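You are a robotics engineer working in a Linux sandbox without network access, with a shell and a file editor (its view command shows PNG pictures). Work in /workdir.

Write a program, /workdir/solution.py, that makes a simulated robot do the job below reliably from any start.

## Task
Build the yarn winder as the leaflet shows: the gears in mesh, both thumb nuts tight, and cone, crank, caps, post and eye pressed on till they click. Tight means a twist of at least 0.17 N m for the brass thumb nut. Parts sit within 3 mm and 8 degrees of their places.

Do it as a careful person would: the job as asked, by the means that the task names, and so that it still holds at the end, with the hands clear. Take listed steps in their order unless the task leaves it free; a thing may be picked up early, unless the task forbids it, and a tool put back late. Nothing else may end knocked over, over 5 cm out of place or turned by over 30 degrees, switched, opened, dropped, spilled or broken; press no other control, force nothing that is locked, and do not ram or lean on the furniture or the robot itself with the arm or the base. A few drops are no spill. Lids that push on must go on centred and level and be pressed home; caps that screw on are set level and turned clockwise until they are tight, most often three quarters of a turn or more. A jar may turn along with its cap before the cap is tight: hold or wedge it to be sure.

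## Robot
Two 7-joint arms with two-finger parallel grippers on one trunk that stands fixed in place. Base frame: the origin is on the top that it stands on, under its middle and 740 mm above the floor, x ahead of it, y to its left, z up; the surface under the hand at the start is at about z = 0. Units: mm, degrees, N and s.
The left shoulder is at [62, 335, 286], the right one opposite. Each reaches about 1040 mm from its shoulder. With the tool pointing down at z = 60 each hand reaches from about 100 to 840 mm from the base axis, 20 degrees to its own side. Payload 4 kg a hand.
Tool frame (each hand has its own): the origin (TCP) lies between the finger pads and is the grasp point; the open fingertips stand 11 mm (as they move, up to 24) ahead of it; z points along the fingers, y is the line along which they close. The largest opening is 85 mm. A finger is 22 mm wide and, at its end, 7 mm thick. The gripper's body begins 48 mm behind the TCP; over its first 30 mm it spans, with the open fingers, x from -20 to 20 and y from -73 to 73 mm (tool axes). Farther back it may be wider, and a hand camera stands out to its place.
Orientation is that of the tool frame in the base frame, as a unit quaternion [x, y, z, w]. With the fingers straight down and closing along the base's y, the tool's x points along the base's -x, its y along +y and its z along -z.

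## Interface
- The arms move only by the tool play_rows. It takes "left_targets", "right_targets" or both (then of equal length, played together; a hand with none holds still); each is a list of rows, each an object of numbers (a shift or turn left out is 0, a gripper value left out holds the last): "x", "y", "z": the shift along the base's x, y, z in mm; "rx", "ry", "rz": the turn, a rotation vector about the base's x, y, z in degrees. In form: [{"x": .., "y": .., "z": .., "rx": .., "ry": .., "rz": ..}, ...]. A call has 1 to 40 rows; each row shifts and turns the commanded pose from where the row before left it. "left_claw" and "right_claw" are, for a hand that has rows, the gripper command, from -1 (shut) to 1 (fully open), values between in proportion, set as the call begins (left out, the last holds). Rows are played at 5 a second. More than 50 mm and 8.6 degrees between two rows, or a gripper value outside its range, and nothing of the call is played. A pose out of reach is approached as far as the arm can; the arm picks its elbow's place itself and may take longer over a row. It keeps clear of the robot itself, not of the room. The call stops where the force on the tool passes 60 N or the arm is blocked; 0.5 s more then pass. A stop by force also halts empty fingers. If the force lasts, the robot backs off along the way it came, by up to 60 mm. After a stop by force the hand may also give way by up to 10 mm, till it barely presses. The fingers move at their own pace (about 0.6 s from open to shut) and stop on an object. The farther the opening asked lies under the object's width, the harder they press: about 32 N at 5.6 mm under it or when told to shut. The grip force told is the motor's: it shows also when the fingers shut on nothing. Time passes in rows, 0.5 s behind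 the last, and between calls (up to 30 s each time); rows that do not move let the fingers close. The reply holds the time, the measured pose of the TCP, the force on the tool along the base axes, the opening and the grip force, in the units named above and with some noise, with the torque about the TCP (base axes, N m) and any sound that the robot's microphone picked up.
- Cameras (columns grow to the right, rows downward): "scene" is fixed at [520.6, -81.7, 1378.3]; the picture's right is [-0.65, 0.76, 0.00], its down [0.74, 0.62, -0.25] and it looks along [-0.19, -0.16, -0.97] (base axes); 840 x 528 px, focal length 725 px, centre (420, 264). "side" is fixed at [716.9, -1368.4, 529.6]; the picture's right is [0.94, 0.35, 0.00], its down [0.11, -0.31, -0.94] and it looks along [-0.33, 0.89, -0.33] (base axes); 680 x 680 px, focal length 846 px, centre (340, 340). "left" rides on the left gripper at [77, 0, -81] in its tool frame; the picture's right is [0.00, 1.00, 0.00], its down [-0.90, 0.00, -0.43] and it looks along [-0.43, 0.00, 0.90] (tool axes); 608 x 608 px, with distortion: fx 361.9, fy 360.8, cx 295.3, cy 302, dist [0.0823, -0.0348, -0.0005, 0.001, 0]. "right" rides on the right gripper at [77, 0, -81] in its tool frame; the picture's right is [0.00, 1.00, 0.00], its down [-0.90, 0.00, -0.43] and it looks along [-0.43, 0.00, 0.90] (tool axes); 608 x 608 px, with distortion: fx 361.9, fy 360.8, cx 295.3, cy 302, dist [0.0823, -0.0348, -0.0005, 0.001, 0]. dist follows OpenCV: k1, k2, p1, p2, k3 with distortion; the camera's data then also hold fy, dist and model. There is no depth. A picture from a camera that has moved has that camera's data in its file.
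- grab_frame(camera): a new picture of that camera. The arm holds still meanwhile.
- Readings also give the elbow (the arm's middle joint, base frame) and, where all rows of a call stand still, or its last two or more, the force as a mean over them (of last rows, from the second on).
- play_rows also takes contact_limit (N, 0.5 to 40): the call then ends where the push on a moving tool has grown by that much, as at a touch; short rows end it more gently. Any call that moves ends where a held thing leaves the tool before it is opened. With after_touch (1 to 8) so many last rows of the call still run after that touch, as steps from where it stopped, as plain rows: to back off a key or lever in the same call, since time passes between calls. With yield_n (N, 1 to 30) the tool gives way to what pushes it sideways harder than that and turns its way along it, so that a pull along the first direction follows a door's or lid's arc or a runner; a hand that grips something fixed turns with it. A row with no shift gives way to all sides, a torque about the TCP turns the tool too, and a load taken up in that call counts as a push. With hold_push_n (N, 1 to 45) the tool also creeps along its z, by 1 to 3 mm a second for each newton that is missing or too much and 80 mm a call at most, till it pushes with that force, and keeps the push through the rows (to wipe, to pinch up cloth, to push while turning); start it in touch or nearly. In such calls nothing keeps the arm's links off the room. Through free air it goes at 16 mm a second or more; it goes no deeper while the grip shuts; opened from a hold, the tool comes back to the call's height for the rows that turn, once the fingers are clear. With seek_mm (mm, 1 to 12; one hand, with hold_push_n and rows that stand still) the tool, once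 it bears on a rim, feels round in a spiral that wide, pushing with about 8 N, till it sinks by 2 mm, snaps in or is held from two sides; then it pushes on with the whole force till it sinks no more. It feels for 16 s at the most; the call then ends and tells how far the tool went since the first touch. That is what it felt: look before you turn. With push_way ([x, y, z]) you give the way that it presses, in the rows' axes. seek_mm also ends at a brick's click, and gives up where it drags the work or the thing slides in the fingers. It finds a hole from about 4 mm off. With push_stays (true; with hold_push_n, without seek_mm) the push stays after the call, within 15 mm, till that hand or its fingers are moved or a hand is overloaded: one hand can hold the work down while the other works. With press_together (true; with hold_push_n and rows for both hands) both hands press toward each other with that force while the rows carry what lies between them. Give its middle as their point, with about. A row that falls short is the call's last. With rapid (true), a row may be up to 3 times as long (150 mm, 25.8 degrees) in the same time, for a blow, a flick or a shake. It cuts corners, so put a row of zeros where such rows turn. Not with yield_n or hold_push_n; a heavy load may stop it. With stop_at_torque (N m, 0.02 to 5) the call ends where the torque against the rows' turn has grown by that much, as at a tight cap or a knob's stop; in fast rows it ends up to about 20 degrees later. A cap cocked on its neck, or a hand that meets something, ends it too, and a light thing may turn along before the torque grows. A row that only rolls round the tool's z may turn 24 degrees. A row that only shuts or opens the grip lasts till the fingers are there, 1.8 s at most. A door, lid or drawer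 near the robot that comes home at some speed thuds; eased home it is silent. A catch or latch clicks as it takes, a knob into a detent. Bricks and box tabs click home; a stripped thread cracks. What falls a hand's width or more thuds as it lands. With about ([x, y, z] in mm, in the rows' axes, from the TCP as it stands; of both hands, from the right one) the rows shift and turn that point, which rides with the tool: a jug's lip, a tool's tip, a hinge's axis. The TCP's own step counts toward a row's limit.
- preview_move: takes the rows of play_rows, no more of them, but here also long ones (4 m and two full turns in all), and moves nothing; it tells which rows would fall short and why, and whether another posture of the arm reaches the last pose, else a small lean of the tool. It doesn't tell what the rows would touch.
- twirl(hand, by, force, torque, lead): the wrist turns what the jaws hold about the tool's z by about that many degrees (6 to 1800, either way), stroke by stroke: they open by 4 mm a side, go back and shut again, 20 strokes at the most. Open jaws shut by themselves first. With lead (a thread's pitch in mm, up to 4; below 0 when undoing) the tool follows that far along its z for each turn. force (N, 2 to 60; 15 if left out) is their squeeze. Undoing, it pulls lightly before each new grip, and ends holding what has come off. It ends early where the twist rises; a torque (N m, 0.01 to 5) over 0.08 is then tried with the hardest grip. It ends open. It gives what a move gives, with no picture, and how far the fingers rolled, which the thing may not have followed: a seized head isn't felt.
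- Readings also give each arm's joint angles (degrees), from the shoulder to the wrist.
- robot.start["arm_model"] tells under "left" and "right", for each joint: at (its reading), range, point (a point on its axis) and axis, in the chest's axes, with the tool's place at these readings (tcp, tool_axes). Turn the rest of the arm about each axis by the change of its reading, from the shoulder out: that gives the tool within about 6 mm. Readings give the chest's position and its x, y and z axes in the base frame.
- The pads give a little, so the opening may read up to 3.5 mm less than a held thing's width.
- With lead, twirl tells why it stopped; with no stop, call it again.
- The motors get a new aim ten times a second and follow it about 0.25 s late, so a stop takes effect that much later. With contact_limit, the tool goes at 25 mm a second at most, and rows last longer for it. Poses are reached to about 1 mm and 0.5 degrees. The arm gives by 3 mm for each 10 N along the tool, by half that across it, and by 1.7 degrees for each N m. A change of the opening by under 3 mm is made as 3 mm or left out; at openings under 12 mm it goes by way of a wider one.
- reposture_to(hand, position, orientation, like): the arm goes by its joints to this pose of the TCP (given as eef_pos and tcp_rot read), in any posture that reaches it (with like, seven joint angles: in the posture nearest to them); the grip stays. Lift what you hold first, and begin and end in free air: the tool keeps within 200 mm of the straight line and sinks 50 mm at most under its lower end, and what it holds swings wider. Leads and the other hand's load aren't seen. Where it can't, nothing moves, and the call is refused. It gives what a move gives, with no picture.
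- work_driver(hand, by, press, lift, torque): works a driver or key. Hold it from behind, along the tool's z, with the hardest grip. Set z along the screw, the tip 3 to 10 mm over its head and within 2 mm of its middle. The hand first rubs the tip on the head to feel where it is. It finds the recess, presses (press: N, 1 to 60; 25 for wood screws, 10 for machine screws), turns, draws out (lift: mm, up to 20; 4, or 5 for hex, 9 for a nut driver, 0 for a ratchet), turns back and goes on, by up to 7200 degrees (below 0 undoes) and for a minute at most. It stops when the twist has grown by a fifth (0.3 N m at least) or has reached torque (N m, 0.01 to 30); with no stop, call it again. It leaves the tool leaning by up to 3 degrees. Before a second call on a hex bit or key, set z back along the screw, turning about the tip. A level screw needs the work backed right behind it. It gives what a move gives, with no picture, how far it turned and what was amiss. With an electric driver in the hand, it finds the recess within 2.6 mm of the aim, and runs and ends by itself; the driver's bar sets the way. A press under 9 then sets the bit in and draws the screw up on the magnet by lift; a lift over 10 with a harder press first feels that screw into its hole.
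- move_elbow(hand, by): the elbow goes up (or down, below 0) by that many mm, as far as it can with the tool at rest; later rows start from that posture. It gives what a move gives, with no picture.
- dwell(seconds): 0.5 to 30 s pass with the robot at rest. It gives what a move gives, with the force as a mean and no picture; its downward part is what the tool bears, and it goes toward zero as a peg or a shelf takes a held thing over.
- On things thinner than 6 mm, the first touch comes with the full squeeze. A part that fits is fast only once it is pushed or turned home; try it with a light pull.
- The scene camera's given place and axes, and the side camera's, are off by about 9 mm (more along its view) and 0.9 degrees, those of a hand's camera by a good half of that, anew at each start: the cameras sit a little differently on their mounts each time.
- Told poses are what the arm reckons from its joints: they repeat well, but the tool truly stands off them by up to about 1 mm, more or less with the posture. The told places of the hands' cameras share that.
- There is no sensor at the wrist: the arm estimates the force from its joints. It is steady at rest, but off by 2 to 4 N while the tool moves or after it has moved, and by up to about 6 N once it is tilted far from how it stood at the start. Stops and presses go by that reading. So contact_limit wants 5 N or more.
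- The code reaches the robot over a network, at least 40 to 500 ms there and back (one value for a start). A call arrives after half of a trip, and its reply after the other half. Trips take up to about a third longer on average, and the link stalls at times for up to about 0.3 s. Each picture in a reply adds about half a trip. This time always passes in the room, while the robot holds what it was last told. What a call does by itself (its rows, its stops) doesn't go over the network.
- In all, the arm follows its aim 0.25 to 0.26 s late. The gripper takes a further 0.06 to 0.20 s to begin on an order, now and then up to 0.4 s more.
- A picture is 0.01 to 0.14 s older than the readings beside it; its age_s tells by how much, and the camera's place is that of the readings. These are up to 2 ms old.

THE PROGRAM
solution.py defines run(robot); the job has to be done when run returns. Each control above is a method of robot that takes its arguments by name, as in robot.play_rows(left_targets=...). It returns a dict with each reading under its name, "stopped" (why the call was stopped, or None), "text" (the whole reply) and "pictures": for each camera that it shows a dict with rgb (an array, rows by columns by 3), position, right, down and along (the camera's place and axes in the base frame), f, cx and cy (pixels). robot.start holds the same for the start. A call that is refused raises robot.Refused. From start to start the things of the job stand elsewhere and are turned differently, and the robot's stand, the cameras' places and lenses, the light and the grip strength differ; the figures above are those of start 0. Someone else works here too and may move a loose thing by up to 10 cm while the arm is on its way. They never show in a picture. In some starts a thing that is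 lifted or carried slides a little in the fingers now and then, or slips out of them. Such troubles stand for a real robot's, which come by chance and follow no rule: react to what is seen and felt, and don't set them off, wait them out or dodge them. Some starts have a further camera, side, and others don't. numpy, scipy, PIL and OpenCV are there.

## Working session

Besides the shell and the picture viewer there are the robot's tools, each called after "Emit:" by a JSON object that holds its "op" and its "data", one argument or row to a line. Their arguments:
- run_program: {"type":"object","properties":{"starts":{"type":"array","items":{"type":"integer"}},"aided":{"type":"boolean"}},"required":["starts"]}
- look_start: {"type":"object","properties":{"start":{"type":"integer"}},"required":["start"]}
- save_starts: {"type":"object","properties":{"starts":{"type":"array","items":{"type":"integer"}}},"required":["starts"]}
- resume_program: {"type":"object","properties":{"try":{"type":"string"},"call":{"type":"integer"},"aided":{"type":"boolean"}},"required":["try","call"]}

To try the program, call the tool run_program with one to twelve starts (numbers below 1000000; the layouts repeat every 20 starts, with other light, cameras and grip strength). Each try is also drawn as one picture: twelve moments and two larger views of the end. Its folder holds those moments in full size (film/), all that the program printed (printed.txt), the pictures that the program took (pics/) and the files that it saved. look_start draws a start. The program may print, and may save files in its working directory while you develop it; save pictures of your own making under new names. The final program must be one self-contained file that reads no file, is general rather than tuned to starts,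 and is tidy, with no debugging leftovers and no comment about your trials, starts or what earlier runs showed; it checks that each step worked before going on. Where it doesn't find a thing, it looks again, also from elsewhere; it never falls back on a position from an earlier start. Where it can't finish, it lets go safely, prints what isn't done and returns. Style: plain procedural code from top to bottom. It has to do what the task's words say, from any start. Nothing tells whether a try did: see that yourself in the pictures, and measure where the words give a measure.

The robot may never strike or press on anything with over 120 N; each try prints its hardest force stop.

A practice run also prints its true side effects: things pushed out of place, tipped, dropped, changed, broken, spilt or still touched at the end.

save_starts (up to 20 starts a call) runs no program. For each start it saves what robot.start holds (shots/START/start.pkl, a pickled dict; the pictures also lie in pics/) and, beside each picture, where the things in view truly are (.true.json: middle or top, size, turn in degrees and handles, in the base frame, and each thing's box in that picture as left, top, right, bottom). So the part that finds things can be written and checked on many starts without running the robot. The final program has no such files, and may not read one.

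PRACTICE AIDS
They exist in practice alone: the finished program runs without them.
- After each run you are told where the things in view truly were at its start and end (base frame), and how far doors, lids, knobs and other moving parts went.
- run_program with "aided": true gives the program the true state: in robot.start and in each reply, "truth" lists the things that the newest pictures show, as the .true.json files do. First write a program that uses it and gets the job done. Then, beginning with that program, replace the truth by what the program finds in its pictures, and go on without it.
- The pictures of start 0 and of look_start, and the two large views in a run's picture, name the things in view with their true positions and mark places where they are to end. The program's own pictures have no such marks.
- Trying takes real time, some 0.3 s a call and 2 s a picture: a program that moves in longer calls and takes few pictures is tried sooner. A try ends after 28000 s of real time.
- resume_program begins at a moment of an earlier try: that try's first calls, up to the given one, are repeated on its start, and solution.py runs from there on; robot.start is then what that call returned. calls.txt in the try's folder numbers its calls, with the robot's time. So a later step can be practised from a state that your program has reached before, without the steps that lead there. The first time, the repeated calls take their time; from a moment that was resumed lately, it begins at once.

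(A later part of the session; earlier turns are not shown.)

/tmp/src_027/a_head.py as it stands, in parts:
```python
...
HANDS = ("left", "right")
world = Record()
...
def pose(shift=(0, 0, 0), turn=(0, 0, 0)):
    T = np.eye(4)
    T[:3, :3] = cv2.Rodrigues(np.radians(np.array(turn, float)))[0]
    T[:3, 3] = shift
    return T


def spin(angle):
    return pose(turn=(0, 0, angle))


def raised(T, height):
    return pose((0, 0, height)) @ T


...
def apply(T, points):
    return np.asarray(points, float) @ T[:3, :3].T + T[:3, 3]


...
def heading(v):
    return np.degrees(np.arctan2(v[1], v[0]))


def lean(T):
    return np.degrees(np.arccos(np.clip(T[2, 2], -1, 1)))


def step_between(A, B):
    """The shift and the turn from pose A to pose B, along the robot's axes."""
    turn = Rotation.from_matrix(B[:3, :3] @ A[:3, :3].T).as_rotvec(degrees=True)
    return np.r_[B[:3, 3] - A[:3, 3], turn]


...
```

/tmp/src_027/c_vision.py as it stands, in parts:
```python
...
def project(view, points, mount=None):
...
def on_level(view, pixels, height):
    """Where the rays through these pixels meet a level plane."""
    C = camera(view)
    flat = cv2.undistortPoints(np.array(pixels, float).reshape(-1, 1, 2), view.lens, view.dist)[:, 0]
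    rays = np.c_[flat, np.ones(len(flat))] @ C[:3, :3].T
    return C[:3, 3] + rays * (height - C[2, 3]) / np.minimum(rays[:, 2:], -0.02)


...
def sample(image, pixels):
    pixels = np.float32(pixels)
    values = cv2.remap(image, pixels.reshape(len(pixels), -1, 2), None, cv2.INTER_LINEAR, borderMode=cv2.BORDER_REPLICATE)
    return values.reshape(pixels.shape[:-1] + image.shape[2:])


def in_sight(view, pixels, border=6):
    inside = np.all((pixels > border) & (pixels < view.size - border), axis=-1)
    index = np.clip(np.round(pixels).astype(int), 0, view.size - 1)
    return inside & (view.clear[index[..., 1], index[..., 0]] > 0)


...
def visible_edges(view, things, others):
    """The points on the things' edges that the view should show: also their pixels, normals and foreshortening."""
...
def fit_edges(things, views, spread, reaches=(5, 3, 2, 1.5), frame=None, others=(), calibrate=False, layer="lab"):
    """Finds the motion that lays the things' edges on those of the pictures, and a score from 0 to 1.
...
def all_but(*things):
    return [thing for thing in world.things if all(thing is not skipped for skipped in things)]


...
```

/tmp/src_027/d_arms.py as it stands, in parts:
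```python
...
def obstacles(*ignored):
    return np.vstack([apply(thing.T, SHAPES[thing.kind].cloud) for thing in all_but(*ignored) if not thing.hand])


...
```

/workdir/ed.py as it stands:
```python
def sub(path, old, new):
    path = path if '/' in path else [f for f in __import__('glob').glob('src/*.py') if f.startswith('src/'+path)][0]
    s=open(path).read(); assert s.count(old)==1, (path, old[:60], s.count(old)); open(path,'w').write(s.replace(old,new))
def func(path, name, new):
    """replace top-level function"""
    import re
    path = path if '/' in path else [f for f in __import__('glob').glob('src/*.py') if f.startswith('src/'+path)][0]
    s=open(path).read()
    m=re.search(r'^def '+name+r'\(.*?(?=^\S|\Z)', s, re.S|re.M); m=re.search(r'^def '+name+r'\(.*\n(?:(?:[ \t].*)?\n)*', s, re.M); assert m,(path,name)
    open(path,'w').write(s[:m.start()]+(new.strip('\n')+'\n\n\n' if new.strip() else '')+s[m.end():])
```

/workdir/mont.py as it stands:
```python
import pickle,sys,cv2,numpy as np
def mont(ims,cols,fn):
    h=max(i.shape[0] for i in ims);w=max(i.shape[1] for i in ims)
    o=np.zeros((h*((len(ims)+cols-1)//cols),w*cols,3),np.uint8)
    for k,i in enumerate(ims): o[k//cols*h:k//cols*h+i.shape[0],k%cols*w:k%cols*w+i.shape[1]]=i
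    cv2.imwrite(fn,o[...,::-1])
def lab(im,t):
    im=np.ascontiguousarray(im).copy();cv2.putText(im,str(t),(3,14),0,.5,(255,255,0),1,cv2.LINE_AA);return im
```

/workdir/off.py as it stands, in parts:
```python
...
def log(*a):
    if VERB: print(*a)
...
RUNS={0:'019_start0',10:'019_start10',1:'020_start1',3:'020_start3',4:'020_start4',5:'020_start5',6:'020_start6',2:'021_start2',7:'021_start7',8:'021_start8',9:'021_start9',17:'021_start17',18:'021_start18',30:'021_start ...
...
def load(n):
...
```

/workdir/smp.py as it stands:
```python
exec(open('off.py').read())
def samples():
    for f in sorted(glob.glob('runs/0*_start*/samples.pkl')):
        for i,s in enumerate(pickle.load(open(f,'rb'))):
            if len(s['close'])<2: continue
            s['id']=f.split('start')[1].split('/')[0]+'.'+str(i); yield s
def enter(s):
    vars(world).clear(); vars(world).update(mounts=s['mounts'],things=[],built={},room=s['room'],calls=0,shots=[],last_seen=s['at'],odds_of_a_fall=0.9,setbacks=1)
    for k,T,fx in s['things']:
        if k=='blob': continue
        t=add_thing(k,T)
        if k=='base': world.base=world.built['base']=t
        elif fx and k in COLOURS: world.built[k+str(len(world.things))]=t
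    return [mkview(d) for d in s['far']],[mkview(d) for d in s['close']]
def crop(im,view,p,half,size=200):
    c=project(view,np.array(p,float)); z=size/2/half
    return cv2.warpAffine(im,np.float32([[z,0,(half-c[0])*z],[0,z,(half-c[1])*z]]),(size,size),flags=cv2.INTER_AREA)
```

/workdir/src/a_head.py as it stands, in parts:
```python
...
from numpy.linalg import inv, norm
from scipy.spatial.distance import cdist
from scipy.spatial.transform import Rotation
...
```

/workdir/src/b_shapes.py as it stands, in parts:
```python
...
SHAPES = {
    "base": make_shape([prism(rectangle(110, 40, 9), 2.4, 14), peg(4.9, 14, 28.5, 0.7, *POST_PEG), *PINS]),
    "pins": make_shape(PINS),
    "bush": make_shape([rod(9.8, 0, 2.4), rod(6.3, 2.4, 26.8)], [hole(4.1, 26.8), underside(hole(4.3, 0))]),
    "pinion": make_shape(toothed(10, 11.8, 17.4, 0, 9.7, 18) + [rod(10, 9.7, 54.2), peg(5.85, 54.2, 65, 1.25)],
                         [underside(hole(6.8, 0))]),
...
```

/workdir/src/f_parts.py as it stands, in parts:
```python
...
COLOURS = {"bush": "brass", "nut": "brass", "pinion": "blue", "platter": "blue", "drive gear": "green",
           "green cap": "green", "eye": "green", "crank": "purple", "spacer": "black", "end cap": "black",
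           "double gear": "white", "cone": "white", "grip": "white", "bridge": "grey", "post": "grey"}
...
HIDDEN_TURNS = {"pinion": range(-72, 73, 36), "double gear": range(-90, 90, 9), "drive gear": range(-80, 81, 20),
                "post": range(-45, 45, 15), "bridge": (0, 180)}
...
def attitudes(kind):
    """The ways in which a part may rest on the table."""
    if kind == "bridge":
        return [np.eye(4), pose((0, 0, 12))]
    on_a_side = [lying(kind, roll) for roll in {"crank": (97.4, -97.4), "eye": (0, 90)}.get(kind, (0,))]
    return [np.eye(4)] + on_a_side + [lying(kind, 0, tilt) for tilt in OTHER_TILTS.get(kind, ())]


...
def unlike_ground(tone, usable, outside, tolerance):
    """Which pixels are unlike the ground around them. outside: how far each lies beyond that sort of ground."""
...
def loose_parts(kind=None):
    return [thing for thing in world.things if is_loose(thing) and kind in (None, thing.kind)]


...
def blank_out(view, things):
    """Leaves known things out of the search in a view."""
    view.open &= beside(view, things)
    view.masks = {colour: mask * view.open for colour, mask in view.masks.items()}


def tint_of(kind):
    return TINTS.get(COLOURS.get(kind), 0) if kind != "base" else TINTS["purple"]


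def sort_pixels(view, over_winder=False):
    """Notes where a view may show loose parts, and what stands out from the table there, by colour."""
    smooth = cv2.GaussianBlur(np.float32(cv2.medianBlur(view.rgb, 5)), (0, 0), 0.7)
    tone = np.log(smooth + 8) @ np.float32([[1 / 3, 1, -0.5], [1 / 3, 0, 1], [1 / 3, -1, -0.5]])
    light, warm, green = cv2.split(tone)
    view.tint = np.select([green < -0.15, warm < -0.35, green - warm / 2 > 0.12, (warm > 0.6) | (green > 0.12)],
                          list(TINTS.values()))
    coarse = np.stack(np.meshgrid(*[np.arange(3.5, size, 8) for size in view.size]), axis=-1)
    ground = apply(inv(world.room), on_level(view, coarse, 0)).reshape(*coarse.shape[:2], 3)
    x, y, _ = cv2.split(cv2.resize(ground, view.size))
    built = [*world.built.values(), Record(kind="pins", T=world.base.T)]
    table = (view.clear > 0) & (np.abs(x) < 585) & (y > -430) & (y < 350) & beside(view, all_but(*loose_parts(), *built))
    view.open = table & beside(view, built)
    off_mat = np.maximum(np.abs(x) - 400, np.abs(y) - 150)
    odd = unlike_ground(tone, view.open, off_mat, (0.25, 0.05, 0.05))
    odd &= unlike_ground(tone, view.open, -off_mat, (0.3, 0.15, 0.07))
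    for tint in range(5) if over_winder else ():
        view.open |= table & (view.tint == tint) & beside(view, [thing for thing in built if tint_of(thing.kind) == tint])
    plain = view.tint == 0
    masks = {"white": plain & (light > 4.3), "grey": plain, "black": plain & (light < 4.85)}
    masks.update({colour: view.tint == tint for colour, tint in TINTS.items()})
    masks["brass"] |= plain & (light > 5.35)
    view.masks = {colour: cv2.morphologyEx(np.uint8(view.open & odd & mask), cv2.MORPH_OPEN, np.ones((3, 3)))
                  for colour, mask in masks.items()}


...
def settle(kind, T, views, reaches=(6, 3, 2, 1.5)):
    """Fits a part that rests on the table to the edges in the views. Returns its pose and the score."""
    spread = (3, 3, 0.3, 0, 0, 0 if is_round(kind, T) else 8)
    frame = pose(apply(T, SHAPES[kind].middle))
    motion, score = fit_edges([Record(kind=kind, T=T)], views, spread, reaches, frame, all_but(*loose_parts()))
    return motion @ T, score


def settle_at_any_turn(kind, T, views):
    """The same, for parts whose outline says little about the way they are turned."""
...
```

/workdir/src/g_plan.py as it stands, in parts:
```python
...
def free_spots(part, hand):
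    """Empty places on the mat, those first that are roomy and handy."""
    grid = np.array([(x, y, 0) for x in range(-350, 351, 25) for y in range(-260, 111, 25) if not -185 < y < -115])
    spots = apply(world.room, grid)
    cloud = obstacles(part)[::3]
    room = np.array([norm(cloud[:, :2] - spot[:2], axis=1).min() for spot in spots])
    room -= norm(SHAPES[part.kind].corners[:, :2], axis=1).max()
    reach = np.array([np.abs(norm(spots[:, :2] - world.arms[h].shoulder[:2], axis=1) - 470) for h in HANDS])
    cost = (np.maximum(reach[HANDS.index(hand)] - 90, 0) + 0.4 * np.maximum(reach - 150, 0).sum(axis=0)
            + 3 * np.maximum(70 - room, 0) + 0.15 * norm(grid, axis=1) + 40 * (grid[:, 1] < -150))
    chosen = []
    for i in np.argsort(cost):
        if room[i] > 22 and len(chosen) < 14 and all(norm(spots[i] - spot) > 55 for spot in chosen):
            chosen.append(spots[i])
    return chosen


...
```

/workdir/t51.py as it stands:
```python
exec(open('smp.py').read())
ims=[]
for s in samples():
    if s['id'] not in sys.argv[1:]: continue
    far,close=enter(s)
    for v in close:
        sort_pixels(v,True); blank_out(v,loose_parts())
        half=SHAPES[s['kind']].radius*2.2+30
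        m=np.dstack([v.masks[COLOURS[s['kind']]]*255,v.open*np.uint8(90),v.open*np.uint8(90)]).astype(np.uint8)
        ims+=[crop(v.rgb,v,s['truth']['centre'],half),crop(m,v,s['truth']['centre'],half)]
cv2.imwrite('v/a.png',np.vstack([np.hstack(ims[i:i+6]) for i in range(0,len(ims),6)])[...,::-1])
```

View /workdir/v/a.png

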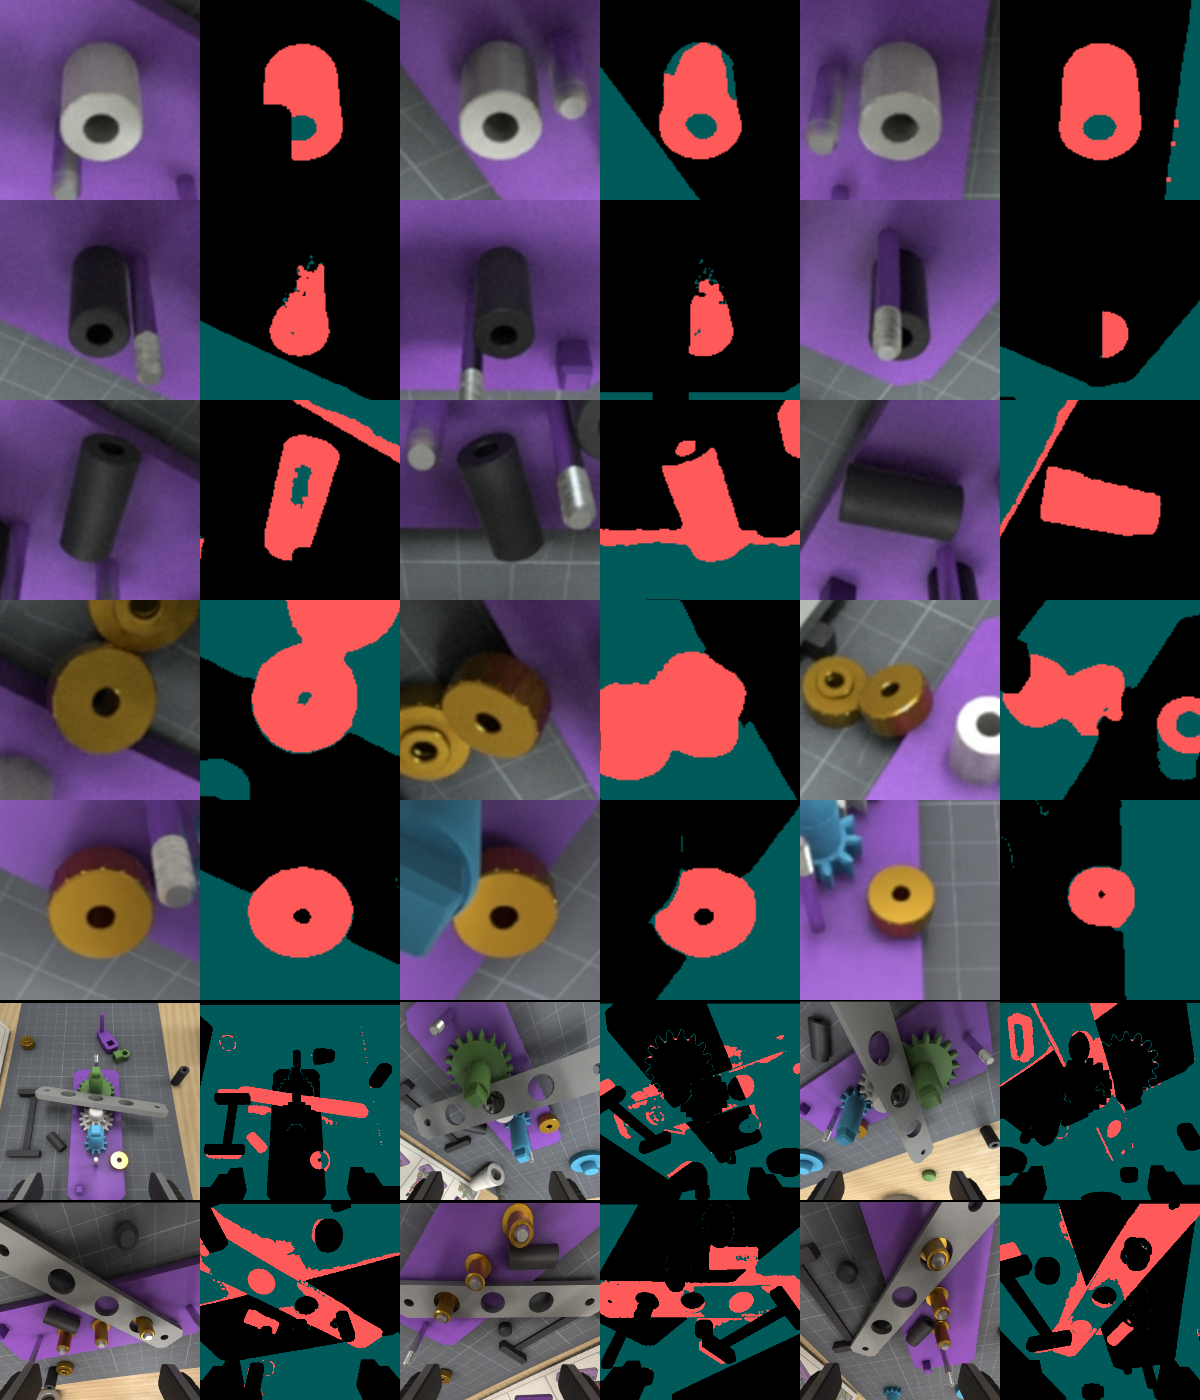

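```bash
cd /workdir && cat > src/f_refind.py <<'E'
# ---------------------------------------------------------------- finding a part again, however it lies

FLOORS = (0, 14, 54)


def colour_votes(kind, point, views):
    """How far the views agree that the places around a point have a part's colour. Returns a lookup and the best place."""
    shape = SHAPES[kind]
    cell = np.clip(shape.radius / 12, 1.5, 3.5)
    corner, size = point * (1, 1, 0) - (shape.radius + 45, shape.radius + 45, 0), 2 * shape.radius + 90
    grid = corner + np.stack(np.mgrid[:size:cell, :size:cell, :125:cell], axis=-1)
    votes = 0
    for view in views:
        against = np.where(view.open, 1, 0.4 * (view.tint != tint_of(kind)) * view.clear)
        image = cv2.GaussianBlur(np.float32(np.where(view.masks[COLOURS[kind]], 1, -against)), (0, 0), 1.5)
        pixels = project(view, grid)
        votes = votes + sample(image, pixels) * in_sight(view, pixels) / len(views)
    dense = gaussian_filter(votes, np.ptp(shape.corners, axis=0).min() / 4 / cell, mode="constant")
    dense *= np.exp(-(norm(grid - point, axis=-1) / (shape.radius + 70)) ** 2)
    votes = np.pad(gaussian_filter(votes, 0.7), 1, constant_values=-1)

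    def lookup(points):
        index = np.clip(((points - corner) / cell + 1.5).astype(int), 0, np.array(votes.shape) - 1)
        return votes[index[..., 0], index[..., 1], index[..., 2]]

    return lookup, grid[np.unravel_index(dense.argmax(), dense.shape)]


def rough_poses(kind, point, views):
    """Moves and turns a swarm of poses into the part's colour. Returns the best that differ from each other."""
    shape, (lookup, centre) = SHAPES[kind], colour_votes(kind, point, views)
    probes = shape.cloud[::1 + len(shape.cloud) // 100] - shape.middle
    R = Rotation.random(500, random_state=0).as_matrix()
    places = centre + R[::-1, 0] * shape.radius / 4
    for size in np.geomspace(1, 0.08, 12):
        turns = Rotation.from_rotvec(0.4 * size * np.vstack([np.eye(3), -np.eye(3), np.zeros((7, 3))])).as_matrix()
        shifts = 0.3 * size * shape.radius * np.vstack([np.zeros((7, 3)), np.eye(3), -np.eye(3)])
        turned, shifted = turns @ R[:, None], places[:, None] + shifts
        fits = lookup(probes @ turned.swapaxes(2, 3) + shifted[:, :, None]).mean(axis=2)
        best = np.arange(len(R)), fits.argmax(axis=1)
        R, places, fits = turned[best], shifted[best], fits[best]
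    axes = [0, 2] if kind in ("bridge", "crank", "eye") else [2]
    chosen = []
    for i in np.argsort(-fits):
        if len(chosen) < 8 and all(np.abs(R[i] - R[j])[:, axes].max() > 0.35 for j in chosen):
            chosen.append(i)
    return [pose(places[i], Rotation.from_matrix(R[i]).as_rotvec(degrees=True)) @ pose(-shape.middle) for i in chosen], lookup


def at_rest(kind, T):
    """The poses near T in which a part rests evenly on the table, the base or the bridge."""
    middle, result = apply(T, SHAPES[kind].middle), []
    for attitude, floor in itertools.product(attitudes(kind), FLOORS):
        axes = [0, 2] if kind in ("bridge", "crank", "eye") else [2]
        if len(axes) == 1 and abs(attitude[2, 2]) < 0.97:
            attitude = attitude @ spin(heading(attitude[2, :2]) - heading(T[2, :2])) if kind in HIDDEN_TURNS and False else attitude
        cross = T[:2, axes] @ attitude[:2, axes].T
        even = raised(spin(heading((cross[0, 0] + cross[1, 1], cross[1, 0] - cross[0, 1]))) @ attitude, floor)
        offset = middle - apply(even, SHAPES[kind].middle)
        if abs(offset[2]) < 7 and np.abs(even - T)[:3, axes].max() < 0.45:
            result.append(pose(offset * (1, 1, 0)) @ even)
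    return result


def edge_support(kind, T, views, score):
    return (score - 0.12) * sum(visible_edges(view, [Record(kind=kind, T=T)], all_but(*loose_parts()))[3].sum() for view in views)


def best_pose(kind, point, views):
    shape, fits = SHAPES[kind], []
    starts, lookup = rough_poses(kind, point, views)
    for start in starts:
        frame = pose(apply(start, shape.middle))
        motion, score = fit_edges([Record(kind=kind, T=start)], views, (3, 3, 3, 10, 10, 10), (9, 6, 4, 3, 2, 1.5), frame, all_but(*loose_parts()))
        T = motion @ start
        fits.append((T, score, 0))
        for even in at_rest(kind, T):
            fits.append((*settle_at_any_turn(kind, even, views), 1))
    return [(T, score, rest, edge_support(kind, T, views, score), lookup(apply(T, shape.cloud)).mean()) for T, score, rest in fits]
E
python3 - <<'E'
from ed import *
sub('a_','from scipy.spatial.distance','from scipy.ndimage import gaussian_filter\nfrom scipy.spatial.distance')
E
cat > t52.py <<'E'
exec(open('smp.py').read())
ims=[];out=[]
rng=np.random.default_rng(0)
for s in samples():
    if sys.argv[1:] and s['id'] not in sys.argv[1:]: continue
    far,close=enter(s); kind=s['kind']; t0=time.time()
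    for v in close: sort_pixels(v,True); blank_out(v,loose_parts())
    c=np.array(s['truth']['centre'])-(0,0,.5)
    fits=best_pose(kind,c+rng.normal(size=3)*(8,8,5),close)
    fits.sort(key=lambda f:-f[3])
    print(s['id'],kind,'tilt',s['truth']['tilt'],'z',c[2],'%.1fs'%(time.time()-t0))
    seen=[]
    for T,score,rest,sup,col in fits:
        key=(round(lean(T)/8),rest,round(sup/8))
        if key in seen or len(seen)>=4: continue
        seen.append(key)
        print('     d',(apply(T,SHAPES[kind].middle)-c),'lean %.0f rest %d score %.2f sup %.0f col %.2f low %.1f'%(lean(T),rest,score,sup,col,apply(T,SHAPES[kind].corners)[:,2].min()))
E
OMP_NUM_THREADS=1 python3 t52.py 41.0 41.1 41.2 41.3 41.4 42.0 42.1 42.2 42.3 42.4 42.5 42.6 42.7 42.8 42.9 42.12
```

```text
41.0 crank tilt 0 z 22.5 4.2s
     d [-0.1 -1.1 -0.6] lean 1 rest 0 score 0.42 sup 204 col 0.64 low -0.8
     d [-0.1 -1.1 -0.5] lean 0 rest 1 score 0.41 sup 196 col 0.63 low -0.4
     d [6.4 1.2 1.3] lean 27 rest 0 score 0.18 sup 38 col 0.45 low -3.1
     d [-9.6 -5.5  0.1] lean 37 rest 0 score 0.17 sup 35 col 0.39 low -2.5
41.1 nut tilt 180 z 6.5 3.7s
     d [ 0.7 -1.2 -3.8] lean 4 rest 0 score 0.65 sup 152 col 0.05 low -4.8
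     d [ 1.7 -1.6  0.2] lean 0 rest 1 score 0.31 sup 56 col 0.34 low -0.3
     d [ 4.8 -3.4  5.7] lean 95 rest 0 score 0.27 sup 55 col 0.42 low -0.8
     d [ 4.8 -3.4  6.1] lean 90 rest 1 score 0.26 sup 50 col 0.44 low 0.0
41.2 end cap tilt 0 z 6.5 4.2s
     d [-0.3 -0.3 -0.6] lean 2 rest 0 score 0.39 sup 48 col 0.74 low -0.7
     d [-0.2 -0.1 -0.3] lean 0 rest 1 score 0.36 sup 44 col 0.75 low -0.2
     d [-1.3 -1.7 -1.2] lean 91 rest 0 score 0.27 sup 22 col 0.47 low -2.8
     d [-0.2 -1.2 -3. ] lean 92 rest 0 score 0.24 sup 21 col 0.19 low -4.6
41.3 grip tilt 180 z 11.5 2.9s
     d [ 0.4 -0.2 -0.1] lean 179 rest 0 score 0.55 sup 102 col 0.36 low -0.7
     d [ 0.5 -0.1  0.2] lean 0 rest 1 score 0.53 sup 97 col 0.37 low -0.3
     d [ 0.8 -1.4 -0.1] lean 174 rest 0 score 0.50 sup 90 col 0.29 low -1.6
     d [1.2 0.  4.9] lean 15 rest 0 score 0.26 sup 34 col 0.38 low 2.2
41.4 platter tilt 0 z 13.5 3.2s
     d [ 0.3 -0.8 -0.2] lean 0 rest 0 score 0.43 sup 239 col 0.61 low -0.2
     d [ 0.3 -0.8 -0.2] lean 0 rest 1 score 0.42 sup 237 col 0.64 low -0.1
     d [-2.7 -0.1 -1.3] lean 141 rest 0 score 0.13 sup 3 col 0.29 low -4.8
     d [-0.5  2.5  2. ] lean 137 rest 0 score 0.12 sup -2 col 0.37 low -1.5
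42.0 grip tilt 0 z 25.5 2.8s
     d [-0.  -0.1  0.5] lean 0 rest 1 score 0.78 sup 163 col 0.52 low 14.0
     d [ 0.  -0.2  0.5] lean 0 rest 0 score 0.78 sup 163 col 0.49 low 13.9
     d [-1.1 -1.   2.9] lean 32 rest 0 score 0.22 sup 23 col 0.48 low 13.0
     d [1.2 2.7 1.3] lean 129 rest 0 score 0.20 sup 19 col 0.47 low 11.6
42.1 nut tilt 180 z 6.5 3.4s
     d [0.  0.7 1.4] lean 179 rest 0 score 0.54 sup 199 col 0.50 low 0.6
     d [-0.   0.7  1.2] lean 180 rest 1 score 0.52 sup 194 col 0.54 low 0.7
     d [ 0.1  0.5 -2.6] lean 1 rest 0 score 0.63 sup 171 col 0.23 low -3.2
     d [-0.1  0.6 -2. ] lean 0 rest 1 score 0.46 sup 115 col 0.22 low -2.5
42.2 spacer tilt 0 z 29.5 2.6s
     d [3.8 2.2 1.7] lean 163 rest 0 score 0.31 sup 47 col 0.05 low 13.6
     d [0.5 0.8 3.9] lean 174 rest 0 score 0.29 sup 40 col 0.07 low 16.7
     d [-0.5 -0.9  4.5] lean 165 rest 0 score 0.22 sup 24 col 0.07 low 16.6
     d [1.2 0.4 9.8] lean 18 rest 0 score 0.20 sup 18 col 0.10 low 21.7
42.3 platter tilt 0 z 13.5 3.2s
     d [ 1.5  0.2 -0.8] lean 0 rest 1 score 0.52 sup 315 col 0.63 low -0.7
     d [ 1.5  0.2 -1.1] lean 1 rest 0 score 0.52 sup 314 col 0.52 low -1.3
     d [ 3.3 -0.1  2.2] lean 11 rest 0 score 0.20 sup 58 col 0.46 low -2.8
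     d [ 2.9 -2.5 -0.7] lean 139 rest 0 score 0.15 sup 13 col 0.26 low -4.3
42.4 spacer tilt 90 z 21.5 3.0s
     d [-0.3  0.7  0.7] lean 90 rest 0 score 0.58 sup 123 col 0.51 low 14.2
     d [-0.2  0.7  0.6] lean 90 rest 1 score 0.57 sup 121 col 0.53 low 14.2
     d [1.5 1.3 1.8] lean 71 rest 0 score 0.32 sup 52 col 0.51 low 10.5
     d [-0.3  0.6  0.6] lean 120 rest 0 score 0.26 sup 33 col 0.49 low 7.2
42.5 double gear tilt 123 z 16.5 10.0s
     d [-2.1 -2.3 -1.3] lean 135 rest 0 score 0.20 sup 113 col 0.05 low -4.0
     d [-8.   2.1  0.9] lean 123 rest 1 score 0.16 sup 51 col 0.04 low 0.1
     d [-7.1  2.4 -4.7] lean 133 rest 0 score 0.15 sup 49 col 0.05 low -7.1
     d [-9.2 -5.3 -3.5] lean 154 rest 0 score 0.15 sup 41 col 0.00 low -7.4
42.6 nut tilt 26 z 13.5 3.4s
     d [ 7.7 -1.2 -0.5] lean 97 rest 0 score 0.20 sup 32 col 0.76 low -0.3
     d [ 6.6  1.8 -1.4] lean 120 rest 0 score 0.20 sup 30 col 0.76 low -2.3
     d [ 5.5 -0.2 -1.1] lean 67 rest 0 score 0.19 sup 24 col 0.79 low -0.2
     d [ 7.3 -1.5 -1. ] lean 90 rest 1 score 0.19 sup 23 col 0.78 low 0.0
42.7 pinion tilt 113 z 16.5 4.7s
     d [-0.2  0.3  1.6] lean 113 rest 0 score 0.32 sup 174 col 0.66 low -0.5
     d [-0.4  0.5 -3.1] lean 99 rest 1 score 0.19 sup 68 col 0.63 low 0.2
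     d [-0.8 -0.5  0.8] lean 90 rest 0 score 0.18 sup 60 col 0.60 low -0.1
     d [-2.5 -1.5 -0.5] lean 144 rest 0 score 0.14 sup 21 col 0.46 low -13.2
42.8 end cap tilt 180 z 6.5 3.3s
     d [ 0.6  0.1 -0.1] lean 180 rest 1 score 0.52 sup 73 col 0.72 low 0.0
     d [ 0.6  0.  -0. ] lean 179 rest 0 score 0.52 sup 73 col 0.68 low 0.0
     d [0.6 0.  3.2] lean 2 rest 0 score 0.35 sup 42 col 0.61 low 3.1
     d [-0.1 -1.2  1.6] lean 90 rest 1 score 0.21 sup 17 col 0.72 low 0.1
42.9 bush tilt 98 z 7.5 3.7s
     d [0.  0.4 0.6] lean 99 rest 0 score 0.52 sup 118 col 0.51 low -0.3
     d [-0.   0.4  0.6] lean 98 rest 1 score 0.50 sup 112 col 0.50 low -0.1
     d [-0.   0.9  0.7] lean 98 rest 1 score 0.46 sup 100 col 0.49 low 0.0
     d [-0.5 -1.5  1. ] lean 81 rest 0 score 0.29 sup 56 col 0.25 low -3.3
42.12 bridge tilt 180 z 17.5 3.4s
     d [ 2.6 -1.8 -5.5] lean 150 rest 0 score 0.23 sup 83 col 0.27 low -5.5
     d [-4.3 -3.9 -2.9] lean 14 rest 0 score 0.18 sup 75 col 0.28 low 2.4
     d [-4.6 -2.2  0.1] lean 0 rest 1 score 0.16 sup 54 col 0.24 low 13.6
     d [ 8.3 -0.2 -5.7] lean 36 rest 0 score 0.15 sup 38 col 0.24 low -6.2
```

```bash
cd /workdir && python3 t51.py 41.1 42.5 42.12 41.2 46.3 58.3
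```

```text
(no output)
```

View /workdir/v/a.png

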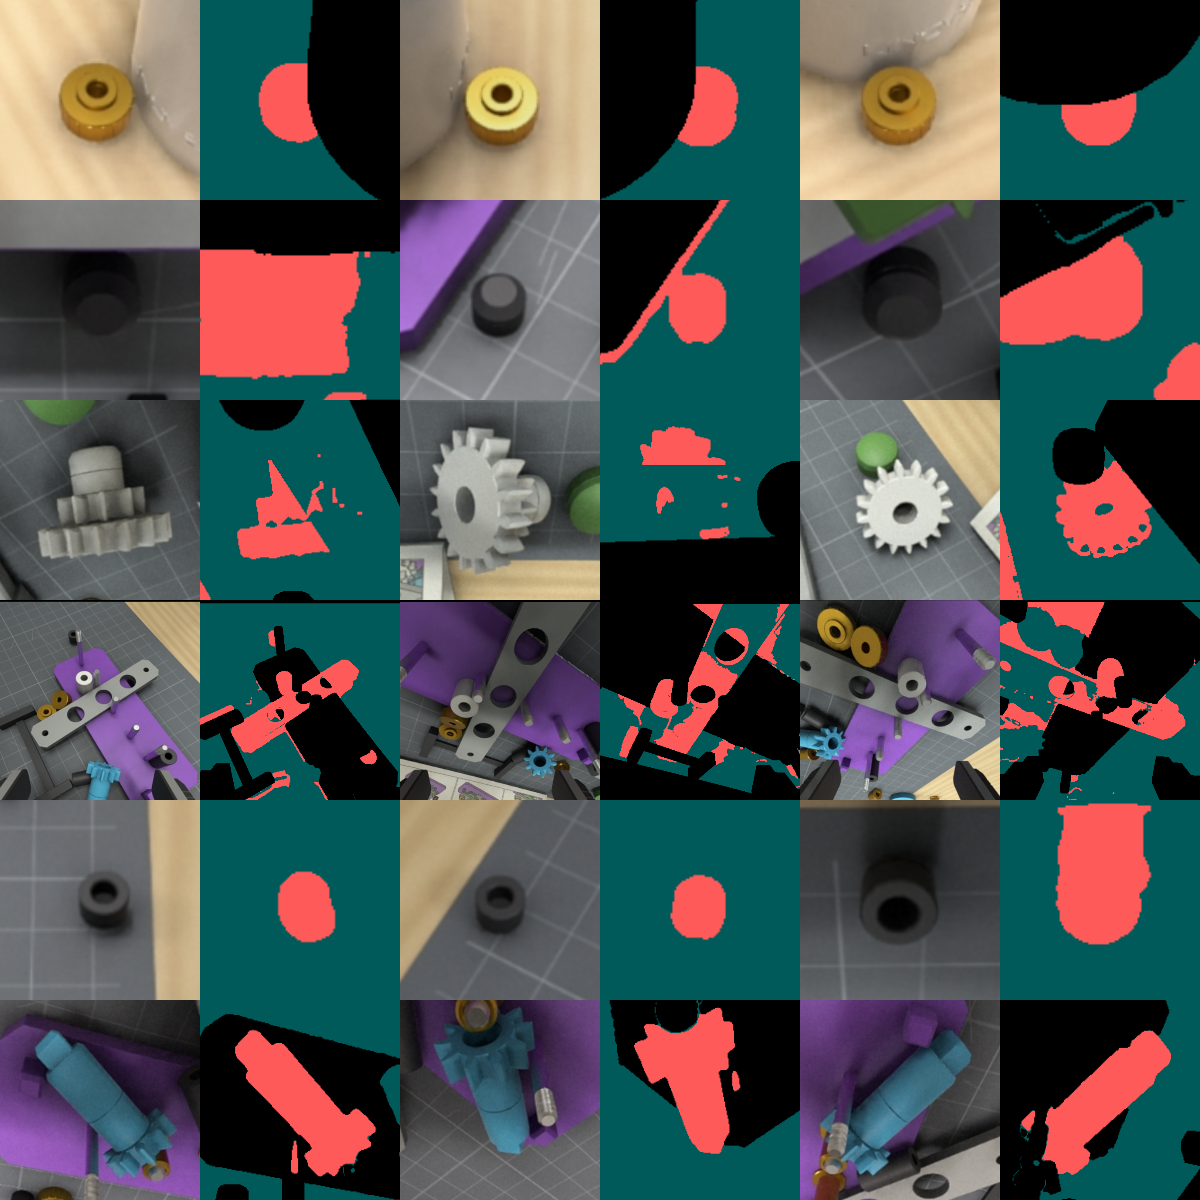

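```bash
cd /workdir && cat > t53.py <<'E'
exec(open('off.py').read())
for n in list(RUNS)+['026_start45','026_start47','026_start48','026_start50']:
    try:
        if isinstance(n,int): views,truth=load(n)
        else: continue
    except Exception as e: print(n,e); continue
    W={'left':[], 'right':[]};M={'left':[], 'right':[]}
    for view in views:
        tone=np.log(np.float32(view.rgb) + 8) @ np.float32([[1 / 3, 1, -0.5], [1 / 3, 0, 1], [1 / 3, -1, -0.5]])
        coarse = np.stack(np.meshgrid(*[np.arange(3.5, size, 8) for size in view.size]), axis=-1)
        ground = apply(inv(world.room), on_level(view, coarse, 0)).reshape(*coarse.shape[:2], 3)
        x, y, _ = cv2.split(cv2.resize(ground, view.size))
        sort_pixels(view); off=np.maximum(np.abs(x) - 400, np.abs(y) - 150)
        if (view.open&(off>25)).sum()>5000: W[view.name].append(np.median(tone[view.open&(off>25)],axis=0))
        if (view.open&(off<-25)).sum()>5000: M[view.name].append(np.median(tone[view.open&(off<-25)],axis=0))
    np.set_printoptions(precision=2)
    for h in HANDS: print(n,h,'wood',np.percentile(np.array(W[h])[:,1],[0,50,100]),'mat',np.percentile(np.array(M[h])[:,1],[0,50,100]),'light',np.median(np.array(W[h])[:,0]).round(2),np.median(np.array(M[h])[:,0]).round(2))
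E
OMP_NUM_THREADS=1 python3 t53.py; ls t1*.py t2*.py; head -30 t20.py
```

```text
0 left wood [0.32 0.32 0.33] mat [-0.05 -0.05 -0.05] light 5.36 4.89
0 right wood [0.27 0.35 0.38] mat [-0.08 -0.07 -0.07] light 5.24 4.95
10 left wood [0.41 0.43 0.46] mat [-0.02 -0.01 -0.01] light 5.0 4.65
10 right wood [0.43 0.45 0.48] mat [0. 0. 0.] light 4.99 4.65
1 left wood [0.31 0.35 0.36] mat [-0.06 -0.06 -0.06] light 5.34 4.89
1 right wood [0.26 0.35 0.39] mat [-0.06 -0.05 -0.05] light 5.35 5.02
3 left wood [0.24 0.29 0.3 ] mat [-0.15 -0.15 -0.14] light 5.27 4.86
3 right wood [0.26 0.29 0.32] mat [-0.14 -0.14 -0.13] light 5.21 4.79
4 left wood [0.42 0.44 0.44] mat [0.01 0.01 0.02] light 5.15 4.72
4 right wood [0.34 0.35 0.38] mat [-0.08 -0.07 -0.07] light 5.3 4.93
5 left wood [0.35 0.38 0.42] mat [-0.06 -0.06 -0.05] light 5.07 4.54
5 right wood [0.4  0.43 0.46] mat [-0.02 -0.01  0.  ] light 5.06 4.67
6 left wood [0.3  0.35 0.35] mat [-0.08 -0.08 -0.08] light 5.1 4.63
6 right wood [0.39 0.41 0.45] mat [-0.03 -0.02 -0.01] light 5.11 4.69
2 left wood [0.31 0.32 0.32] mat [-0.09 -0.08 -0.08] light 5.33 4.84
2 right wood [0.02 0.29 0.33] mat [-0.11 -0.1  -0.09] light 5.28 4.87
7 left wood [0.31 0.33 0.35] mat [-0.09 -0.08 -0.08] light 5.04 4.65
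7 right wood [0.33 0.36 0.4 ] mat [-0.08 -0.07 -0.07] light 5.1 4.68
8 left wood [0.35 0.38 0.39] mat [-0.07 -0.07 -0.06] light 5.18 4.81
8 right wood [0.39 0.42 0.44] mat [-0.03 -0.02 -0.02] light 5.09 4.59
9 left wood [0.45 0.46 0.47] mat [0.03 0.04 0.04] light 5.27 4.69
9 right wood [0.42 0.45 0.47] mat [0.01 0.02 0.02] light 5.13 4.6
17 left wood [0.36 0.36 0.37] mat [-0.06 -0.06 -0.05] light 5.31 4.84
17 right wood [0.34 0.37 0.4 ] mat [-0.07 -0.07 -0.06] light 5.1 4.67
18 left wood [0.32 0.33 0.34] mat [-0.11 -0.11 -0.1 ] light 5.14 4.73
18 right wood [0.26 0.28 0.3 ] mat [-0.17 -0.17 -0.16] light 5.27 4.83
30 left wood [0.35 0.38 0.41] mat [-0.05 -0.05 -0.04] light 5.25 4.8
30 right wood [0.41 0.44 0.46] mat [0.02 0.02 0.02] light 5.15 4.82
t1.py
t10.py
t11.py
t12.py
t13.py
t14.py
t15.py
t16.py
t17.py
t18.py
t19.py
t2.py
t20.py
t21.py
t22.py
t23.py
t24.py
from off import *
for n in eval(sys.argv[1]):
    views,truth=load(n); t0=time.time(); G=[]
    for v in views: sort_pixels(v)
    t1=time.time()
    for i,v in enumerate(views):
        for k in COLOURS:
            for T in guesses(v,k):
                T,s=settle(k,T,[v]); G.append(Record(kind=k,T=T,s=s,view=i,evidence=[]))
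    t2=time.time()
    for g in G:
        if g.s>.2:
            for v in views: rate(g,v)
    print(n,len(G),sum(g.s>.2 for g in G),t1-t0,t2-t1,time.time()-t2)
    pickle.dump((G,truth),open(f'v/g{n}.pkl','wb'))
```

```bash
cd /workdir && cat > /tmp/e2.py <<'E'
from ed import *
sub('f_parts','odd &= unlike_ground(tone, view.open, -off_mat,','odd &= unlike_ground(tone, view.open & (warm > 0.21), -off_mat,')
func('f_refind','at_rest','''
def telling_axes(kind):
    """The axes of a part whose directions tell how it lies."""
    return [0, 2] if kind in ("bridge", "crank", "eye") else [2]


def at_rest(kind, T):
    """The poses near T in which a part rests evenly on the table, the base or the bridge."""
    middle, axes, result = apply(T, SHAPES[kind].middle), telling_axes(kind), []
    for attitude, floor in itertools.product(attitudes(kind), FLOORS):
        (xx, xy), (yx, yy) = T[:2, axes] @ attitude[:2, axes].T
        even = raised(spin(heading((xx + yy, yx - xy))) @ attitude, floor)
        offset = middle - apply(even, SHAPES[kind].middle)
        if abs(offset[2]) < 7 and np.abs(even - T)[:3, axes].max() < 0.45:
            result.append(pose(offset * (1, 1, 0)) @ even)
    return result
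''')
sub('f_refind','''    axes = [0, 2] if kind in ("bridge", "crank", "eye") else [2]
    chosen = []
''','''    axes, chosen = telling_axes(kind), []
''')
sub('f_refind','len(chosen) < 8','len(chosen) < 14')
func('f_refind','edge_support','''
def variants(kind, T):
    """Poses that are easily mistaken for T: turned over, shifted, tipped."""
    shape = SHAPES[kind]
    middle, step = pose(shape.middle), 2 + shape.radius / 8
    changes = [pose((0, 0, z), (180, 0, 0)) for z in (-4, 0, 4)] + [pose(turn=(0, 180, 0)), spin(180)]
    changes += [pose(way * step) for way in np.vstack([np.eye(3), -np.eye(3)])]
    changes += [pose(turn=way * 250 / step / 3) for way in np.vstack([np.eye(3), -np.eye(3)])]
    return [T @ middle @ change @ inv(middle) for change in changes]


def rate_pose(kind, T, score, views, lookup, even):
    """A candidate with its merit: the length of edges that it explains, less where its colour or its place is unlikely."""
    cloud, others = apply(T, SHAPES[kind].cloud), all_but(*loose_parts())
    length = sum(visible_edges(view, [Record(kind=kind, T=T)], others)[3].sum() for view in views)
    low = cloud[:, 2].min()
    off = max(-low - 1, min(low - 1.5, abs(low - 14) - 1.5, cdist(cloud[::3], obstacles()).min() - 4), 0)
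    colour = lookup(raised_points := cloud).mean()
    merit = (score - 0.1) * length * (0.6 + max(colour, -0.4)) * (1.15 if even else 1 / (1 + off / 2))
    return Record(T=T, score=score, colour=colour, merit=merit, even=even, length=length)
''')
func('f_refind','best_pose','''
def best_pose(kind, point, views):
    """The pose, free in all directions, that explains the views best."""
    (starts, lookup), fits, varied = rough_poses(kind, point, views), [], []
    for _ in range(4):
        for start in starts:
            motion, score = fit_edges([Record(kind=kind, T=start)], views, (3, 3, 3, 10, 10, 10), (9, 6, 4, 2.5, 1.5),
                                      pose(apply(start, SHAPES[kind].middle)), all_but(*loose_parts()))
            fits.append(rate_pose(kind, motion @ start, score, views, lookup, False))
            for even in at_rest(kind, motion @ start):
                fits.append(rate_pose(kind, *settle(kind, even, views, (4, 2.5, 1.5)), views, lookup, True))
        fits.sort(key=lambda fit: -fit.merit)
        new = [fit.T for fit in fits if all(norm(step_between(fit.T, T)) > 8 for T in varied)][:1]
        starts, varied = variants(kind, new[0]), varied + new
    return fits
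''')
E
python3 /tmp/e2.py && cat > t52.py <<'E'
exec(open('smp.py').read())
ims=[];out=[]
rng=np.random.default_rng(0)
for n,s in enumerate(samples()):
    if len(sys.argv)==2 and '.' not in sys.argv[1]:
        if n%2!=int(sys.argv[1]): continue
    elif s['id'] not in sys.argv[1:]: continue
    far,close=enter(s); kind=s['kind']; t0=time.time()
    for v in close: sort_pixels(v,True); blank_out(v,loose_parts())
    c=np.array(s['truth']['centre'])-(0,0,.5)
    fits=best_pose(kind,c+rng.normal(size=3)*(8,8,5),close)
    f=fits[0]; d=apply(f.T,SHAPES[kind].middle)-c; tl=s['truth']['tilt']
    err=min(abs(lean(f.T)-tl),abs(180-lean(f.T)-tl) if kind in('grip','spacer','bridge') else 999)
    ok=norm(d)<3 and err<6
    riv=next((g for g in fits if abs(g.T[:3,2]@f.T[:3,2]) <.9 or g.T[:3,2]@f.T[:3,2]<0 and kind not in('grip','spacer','bridge')),f)
    print('ok ' if ok else 'BAD',s['id'],kind,'tilt',tl,'z',c[2],'%.0fs'%(time.time()-t0),'d',d,'lean %.0f even %d score %.2f col %.2f merit %.0f'%(lean(f.T),f.even,f.score,f.colour,f.merit),'| rival lean %.0f merit %.0f'%(lean(riv.T),riv.merit),flush=True)
E
(OMP_NUM_THREADS=1 python3 t52.py 0 > /tmp/o0 & OMP_NUM_THREADS=1 python3 t52.py 1 > /tmp/o1; wait; cat /tmp/o0 /tmp/o1 | sort -k2,2V)
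```

```text
BAD 42.6 nut tilt 26 z 13.5 16s d [ 5.8 -2.8 -0.4] lean 101 even 0 score 0.25 col 0.62 merit 69 | rival lean 89 merit 53
BAD 46.6 bridge tilt 37 z 50.5 22s d [  1.5  -8.3 -17.5] lean 95 even 0 score 0.26 col -0.06 merit 90 | rival lean 126 merit 36
BAD 58.4 nut tilt 180 z 6.5 12s d [-0.  -0.1  6. ] lean 90 even 1 score 0.24 col 0.58 merit 61 | rival lean 90 merit 59
ok  41.0 crank tilt 0 z 22.5 17s d [-0.1 -1.1 -0.5] lean 0 even 1 score 0.41 col 0.63 merit 299 | rival lean 28 merit 29
ok  41.1 nut tilt 180 z 6.5 18s d [ 0.6 -1.1  0.4] lean 180 even 1 score 0.58 col 0.38 merit 234 | rival lean 90 merit 68
ok  41.2 end cap tilt 0 z 6.5 18s d [-0.3 -0.2 -0.3] lean 0 even 1 score 0.37 col 0.76 merit 75 | rival lean 180 merit 30
ok  41.3 grip tilt 180 z 11.5 15s d [ 0.5 -0.1  0.2] lean 0 even 1 score 0.53 col 0.37 merit 113 | rival lean 154 merit 34
ok  41.4 platter tilt 0 z 13.5 21s d [ 0.3 -0.8 -0.2] lean 0 even 1 score 0.42 col 0.66 merit 367 | rival lean 137 merit 18
ok  42.0 grip tilt 0 z 25.5 14s d [-0.  -0.1  0.5] lean 0 even 1 score 0.78 col 0.50 merit 214 | rival lean 34 merit 28
ok  42.1 nut tilt 180 z 6.5 18s d [-0.   0.7  1.2] lean 180 even 1 score 0.52 col 0.57 merit 273 | rival lean 1 merit 73
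ok  42.2 spacer tilt 0 z 29.5 13s d [0.1 0.6 0.6] lean 0 even 1 score 0.67 col 0.02 merit 98 | rival lean 139 merit 16
ok  42.3 platter tilt 0 z 13.5 17s d [ 1.5  0.2 -0.9] lean 0 even 1 score 0.52 col 0.63 merit 470 | rival lean 137 merit 26
ok  42.4 spacer tilt 90 z 21.5 17s d [-0.2  0.7  0.6] lean 90 even 1 score 0.57 col 0.53 merit 165 | rival lean 58 merit 43
ok  42.5 double gear tilt 123 z 16.5 49s d [0.3 1.  1.2] lean 123 even 0 score 0.44 col 0.64 merit 595 | rival lean 97 merit 79
ok  42.7 pinion tilt 113 z 16.5 29s d [-0.1  0.4  1.2] lean 113 even 0 score 0.50 col 0.68 merit 448 | rival lean 67 merit 23
ok  42.8 end cap tilt 180 z 6.5 14s d [ 0.6  0.1 -0.1] lean 180 even 1 score 0.51 col 0.74 merit 116 | rival lean 24 merit 36
ok  42.9 bush tilt 98 z 7.5 16s d [-0.   0.4  0.6] lean 98 even 1 score 0.50 col 0.50 merit 152 | rival lean 98 merit 43
ok  42.10 bush tilt 0 z 13.5 14s d [ 0.1  0.5 -0.1] lean 0 even 1 score 0.61 col 0.63 merit 260 | rival lean 180 merit 49
ok  42.11 bush tilt 98 z 7.5 17s d [ 1.  -0.2  0.6] lean 98 even 1 score 0.42 col 0.45 merit 116 | rival lean 82 merit 24
ok  42.12 bridge tilt 180 z 17.5 30s d [ 0.6 -0.   0.6] lean 0 even 1 score 0.53 col 0.28 merit 636 | rival lean 30 merit 213
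ok  46.0 nut tilt 180 z 6.5 18s d [0.1 0.5 0.3] lean 180 even 1 score 0.45 col 0.56 merit 230 | rival lean 0 merit 86
ok  46.1 nut tilt 0 z 20.5 18s d [-0.3 -0.1 -0. ] lean 0 even 1 score 0.49 col 0.33 merit 136 | rival lean 180 merit 96
ok  46.2 spacer tilt 90 z 7.5 16s d [-0.7  1.   0.1] lean 90 even 1 score 0.29 col 0.54 merit 68 | rival lean 60 merit 12
ok  46.3 end cap tilt 180 z 6.5 16s d [ 1.  -0.4 -0.2] lean 180 even 1 score 0.36 col 0.65 merit 68 | rival lean 0 merit 57
ok  46.4 crank tilt 0 z 22.5 16s d [ 0.6 -1.2  0.1] lean 0 even 1 score 0.42 col 0.57 merit 289 | rival lean 27 merit 61
ok  46.7 platter tilt 16 z 20.5 20s d [ 0.5 -1.8  0.2] lean 17 even 0 score 0.57 col 0.60 merit 417 | rival lean 159 merit 37
ok  46.8 spacer tilt 90 z 21.5 15s d [ 0.8 -1.3  0. ] lean 90 even 1 score 0.51 col 0.54 merit 126 | rival lean 54 merit 17
ok  58.0 spacer tilt 90 z 21.5 14s d [-0.3  0.1  0.3] lean 90 even 1 score 0.62 col 0.51 merit 176 | rival lean 38 merit 24
ok  58.1 nut tilt 180 z 6.5 17s d [-1.2  0.3  0.5] lean 180 even 1 score 0.49 col 0.33 merit 204 | rival lean 60 merit 49
ok  58.2 bridge tilt 2 z 18.5 23s d [0.  0.2 0.7] lean 2 even 0 score 0.65 col 0.20 merit 641 | rival lean 36 merit 108
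ok  58.3 pinion tilt 101 z 27.5 29s d [-0.5  0.6  0.2] lean 101 even 0 score 0.40 col 0.68 merit 343 | rival lean 79 merit 134
ok  58.5 double gear tilt 0 z 18.5 43s d [-1.  -0.4 -0.5] lean 0 even 0 score 0.47 col 0.67 merit 955 | rival lean 123 merit 162
ok  58.6 crank tilt 90 z 11.5 14s d [-0.1  0.8  0.2] lean 90 even 1 score 0.59 col 0.62 merit 384 | rival lean 90 merit 199
ok  58.7 spacer tilt 90 z 7.5 11s d [-0.6  0.4  0.2] lean 90 even 1 score 0.52 col 0.78 merit 178 | rival lean 28 merit 16
ok  58.8 drive gear tilt 3 z 56.5 32s d [-0.7 -0.   0.3] lean 3 even 0 score 0.40 col 0.72 merit 583 | rival lean 31 merit 74
ok  58.9 grip tilt 0 z 11.5 9s d [-0.5  0.6  0.2] lean 0 even 1 score 0.67 col 0.59 merit 190 | rival lean 50 merit 31
```

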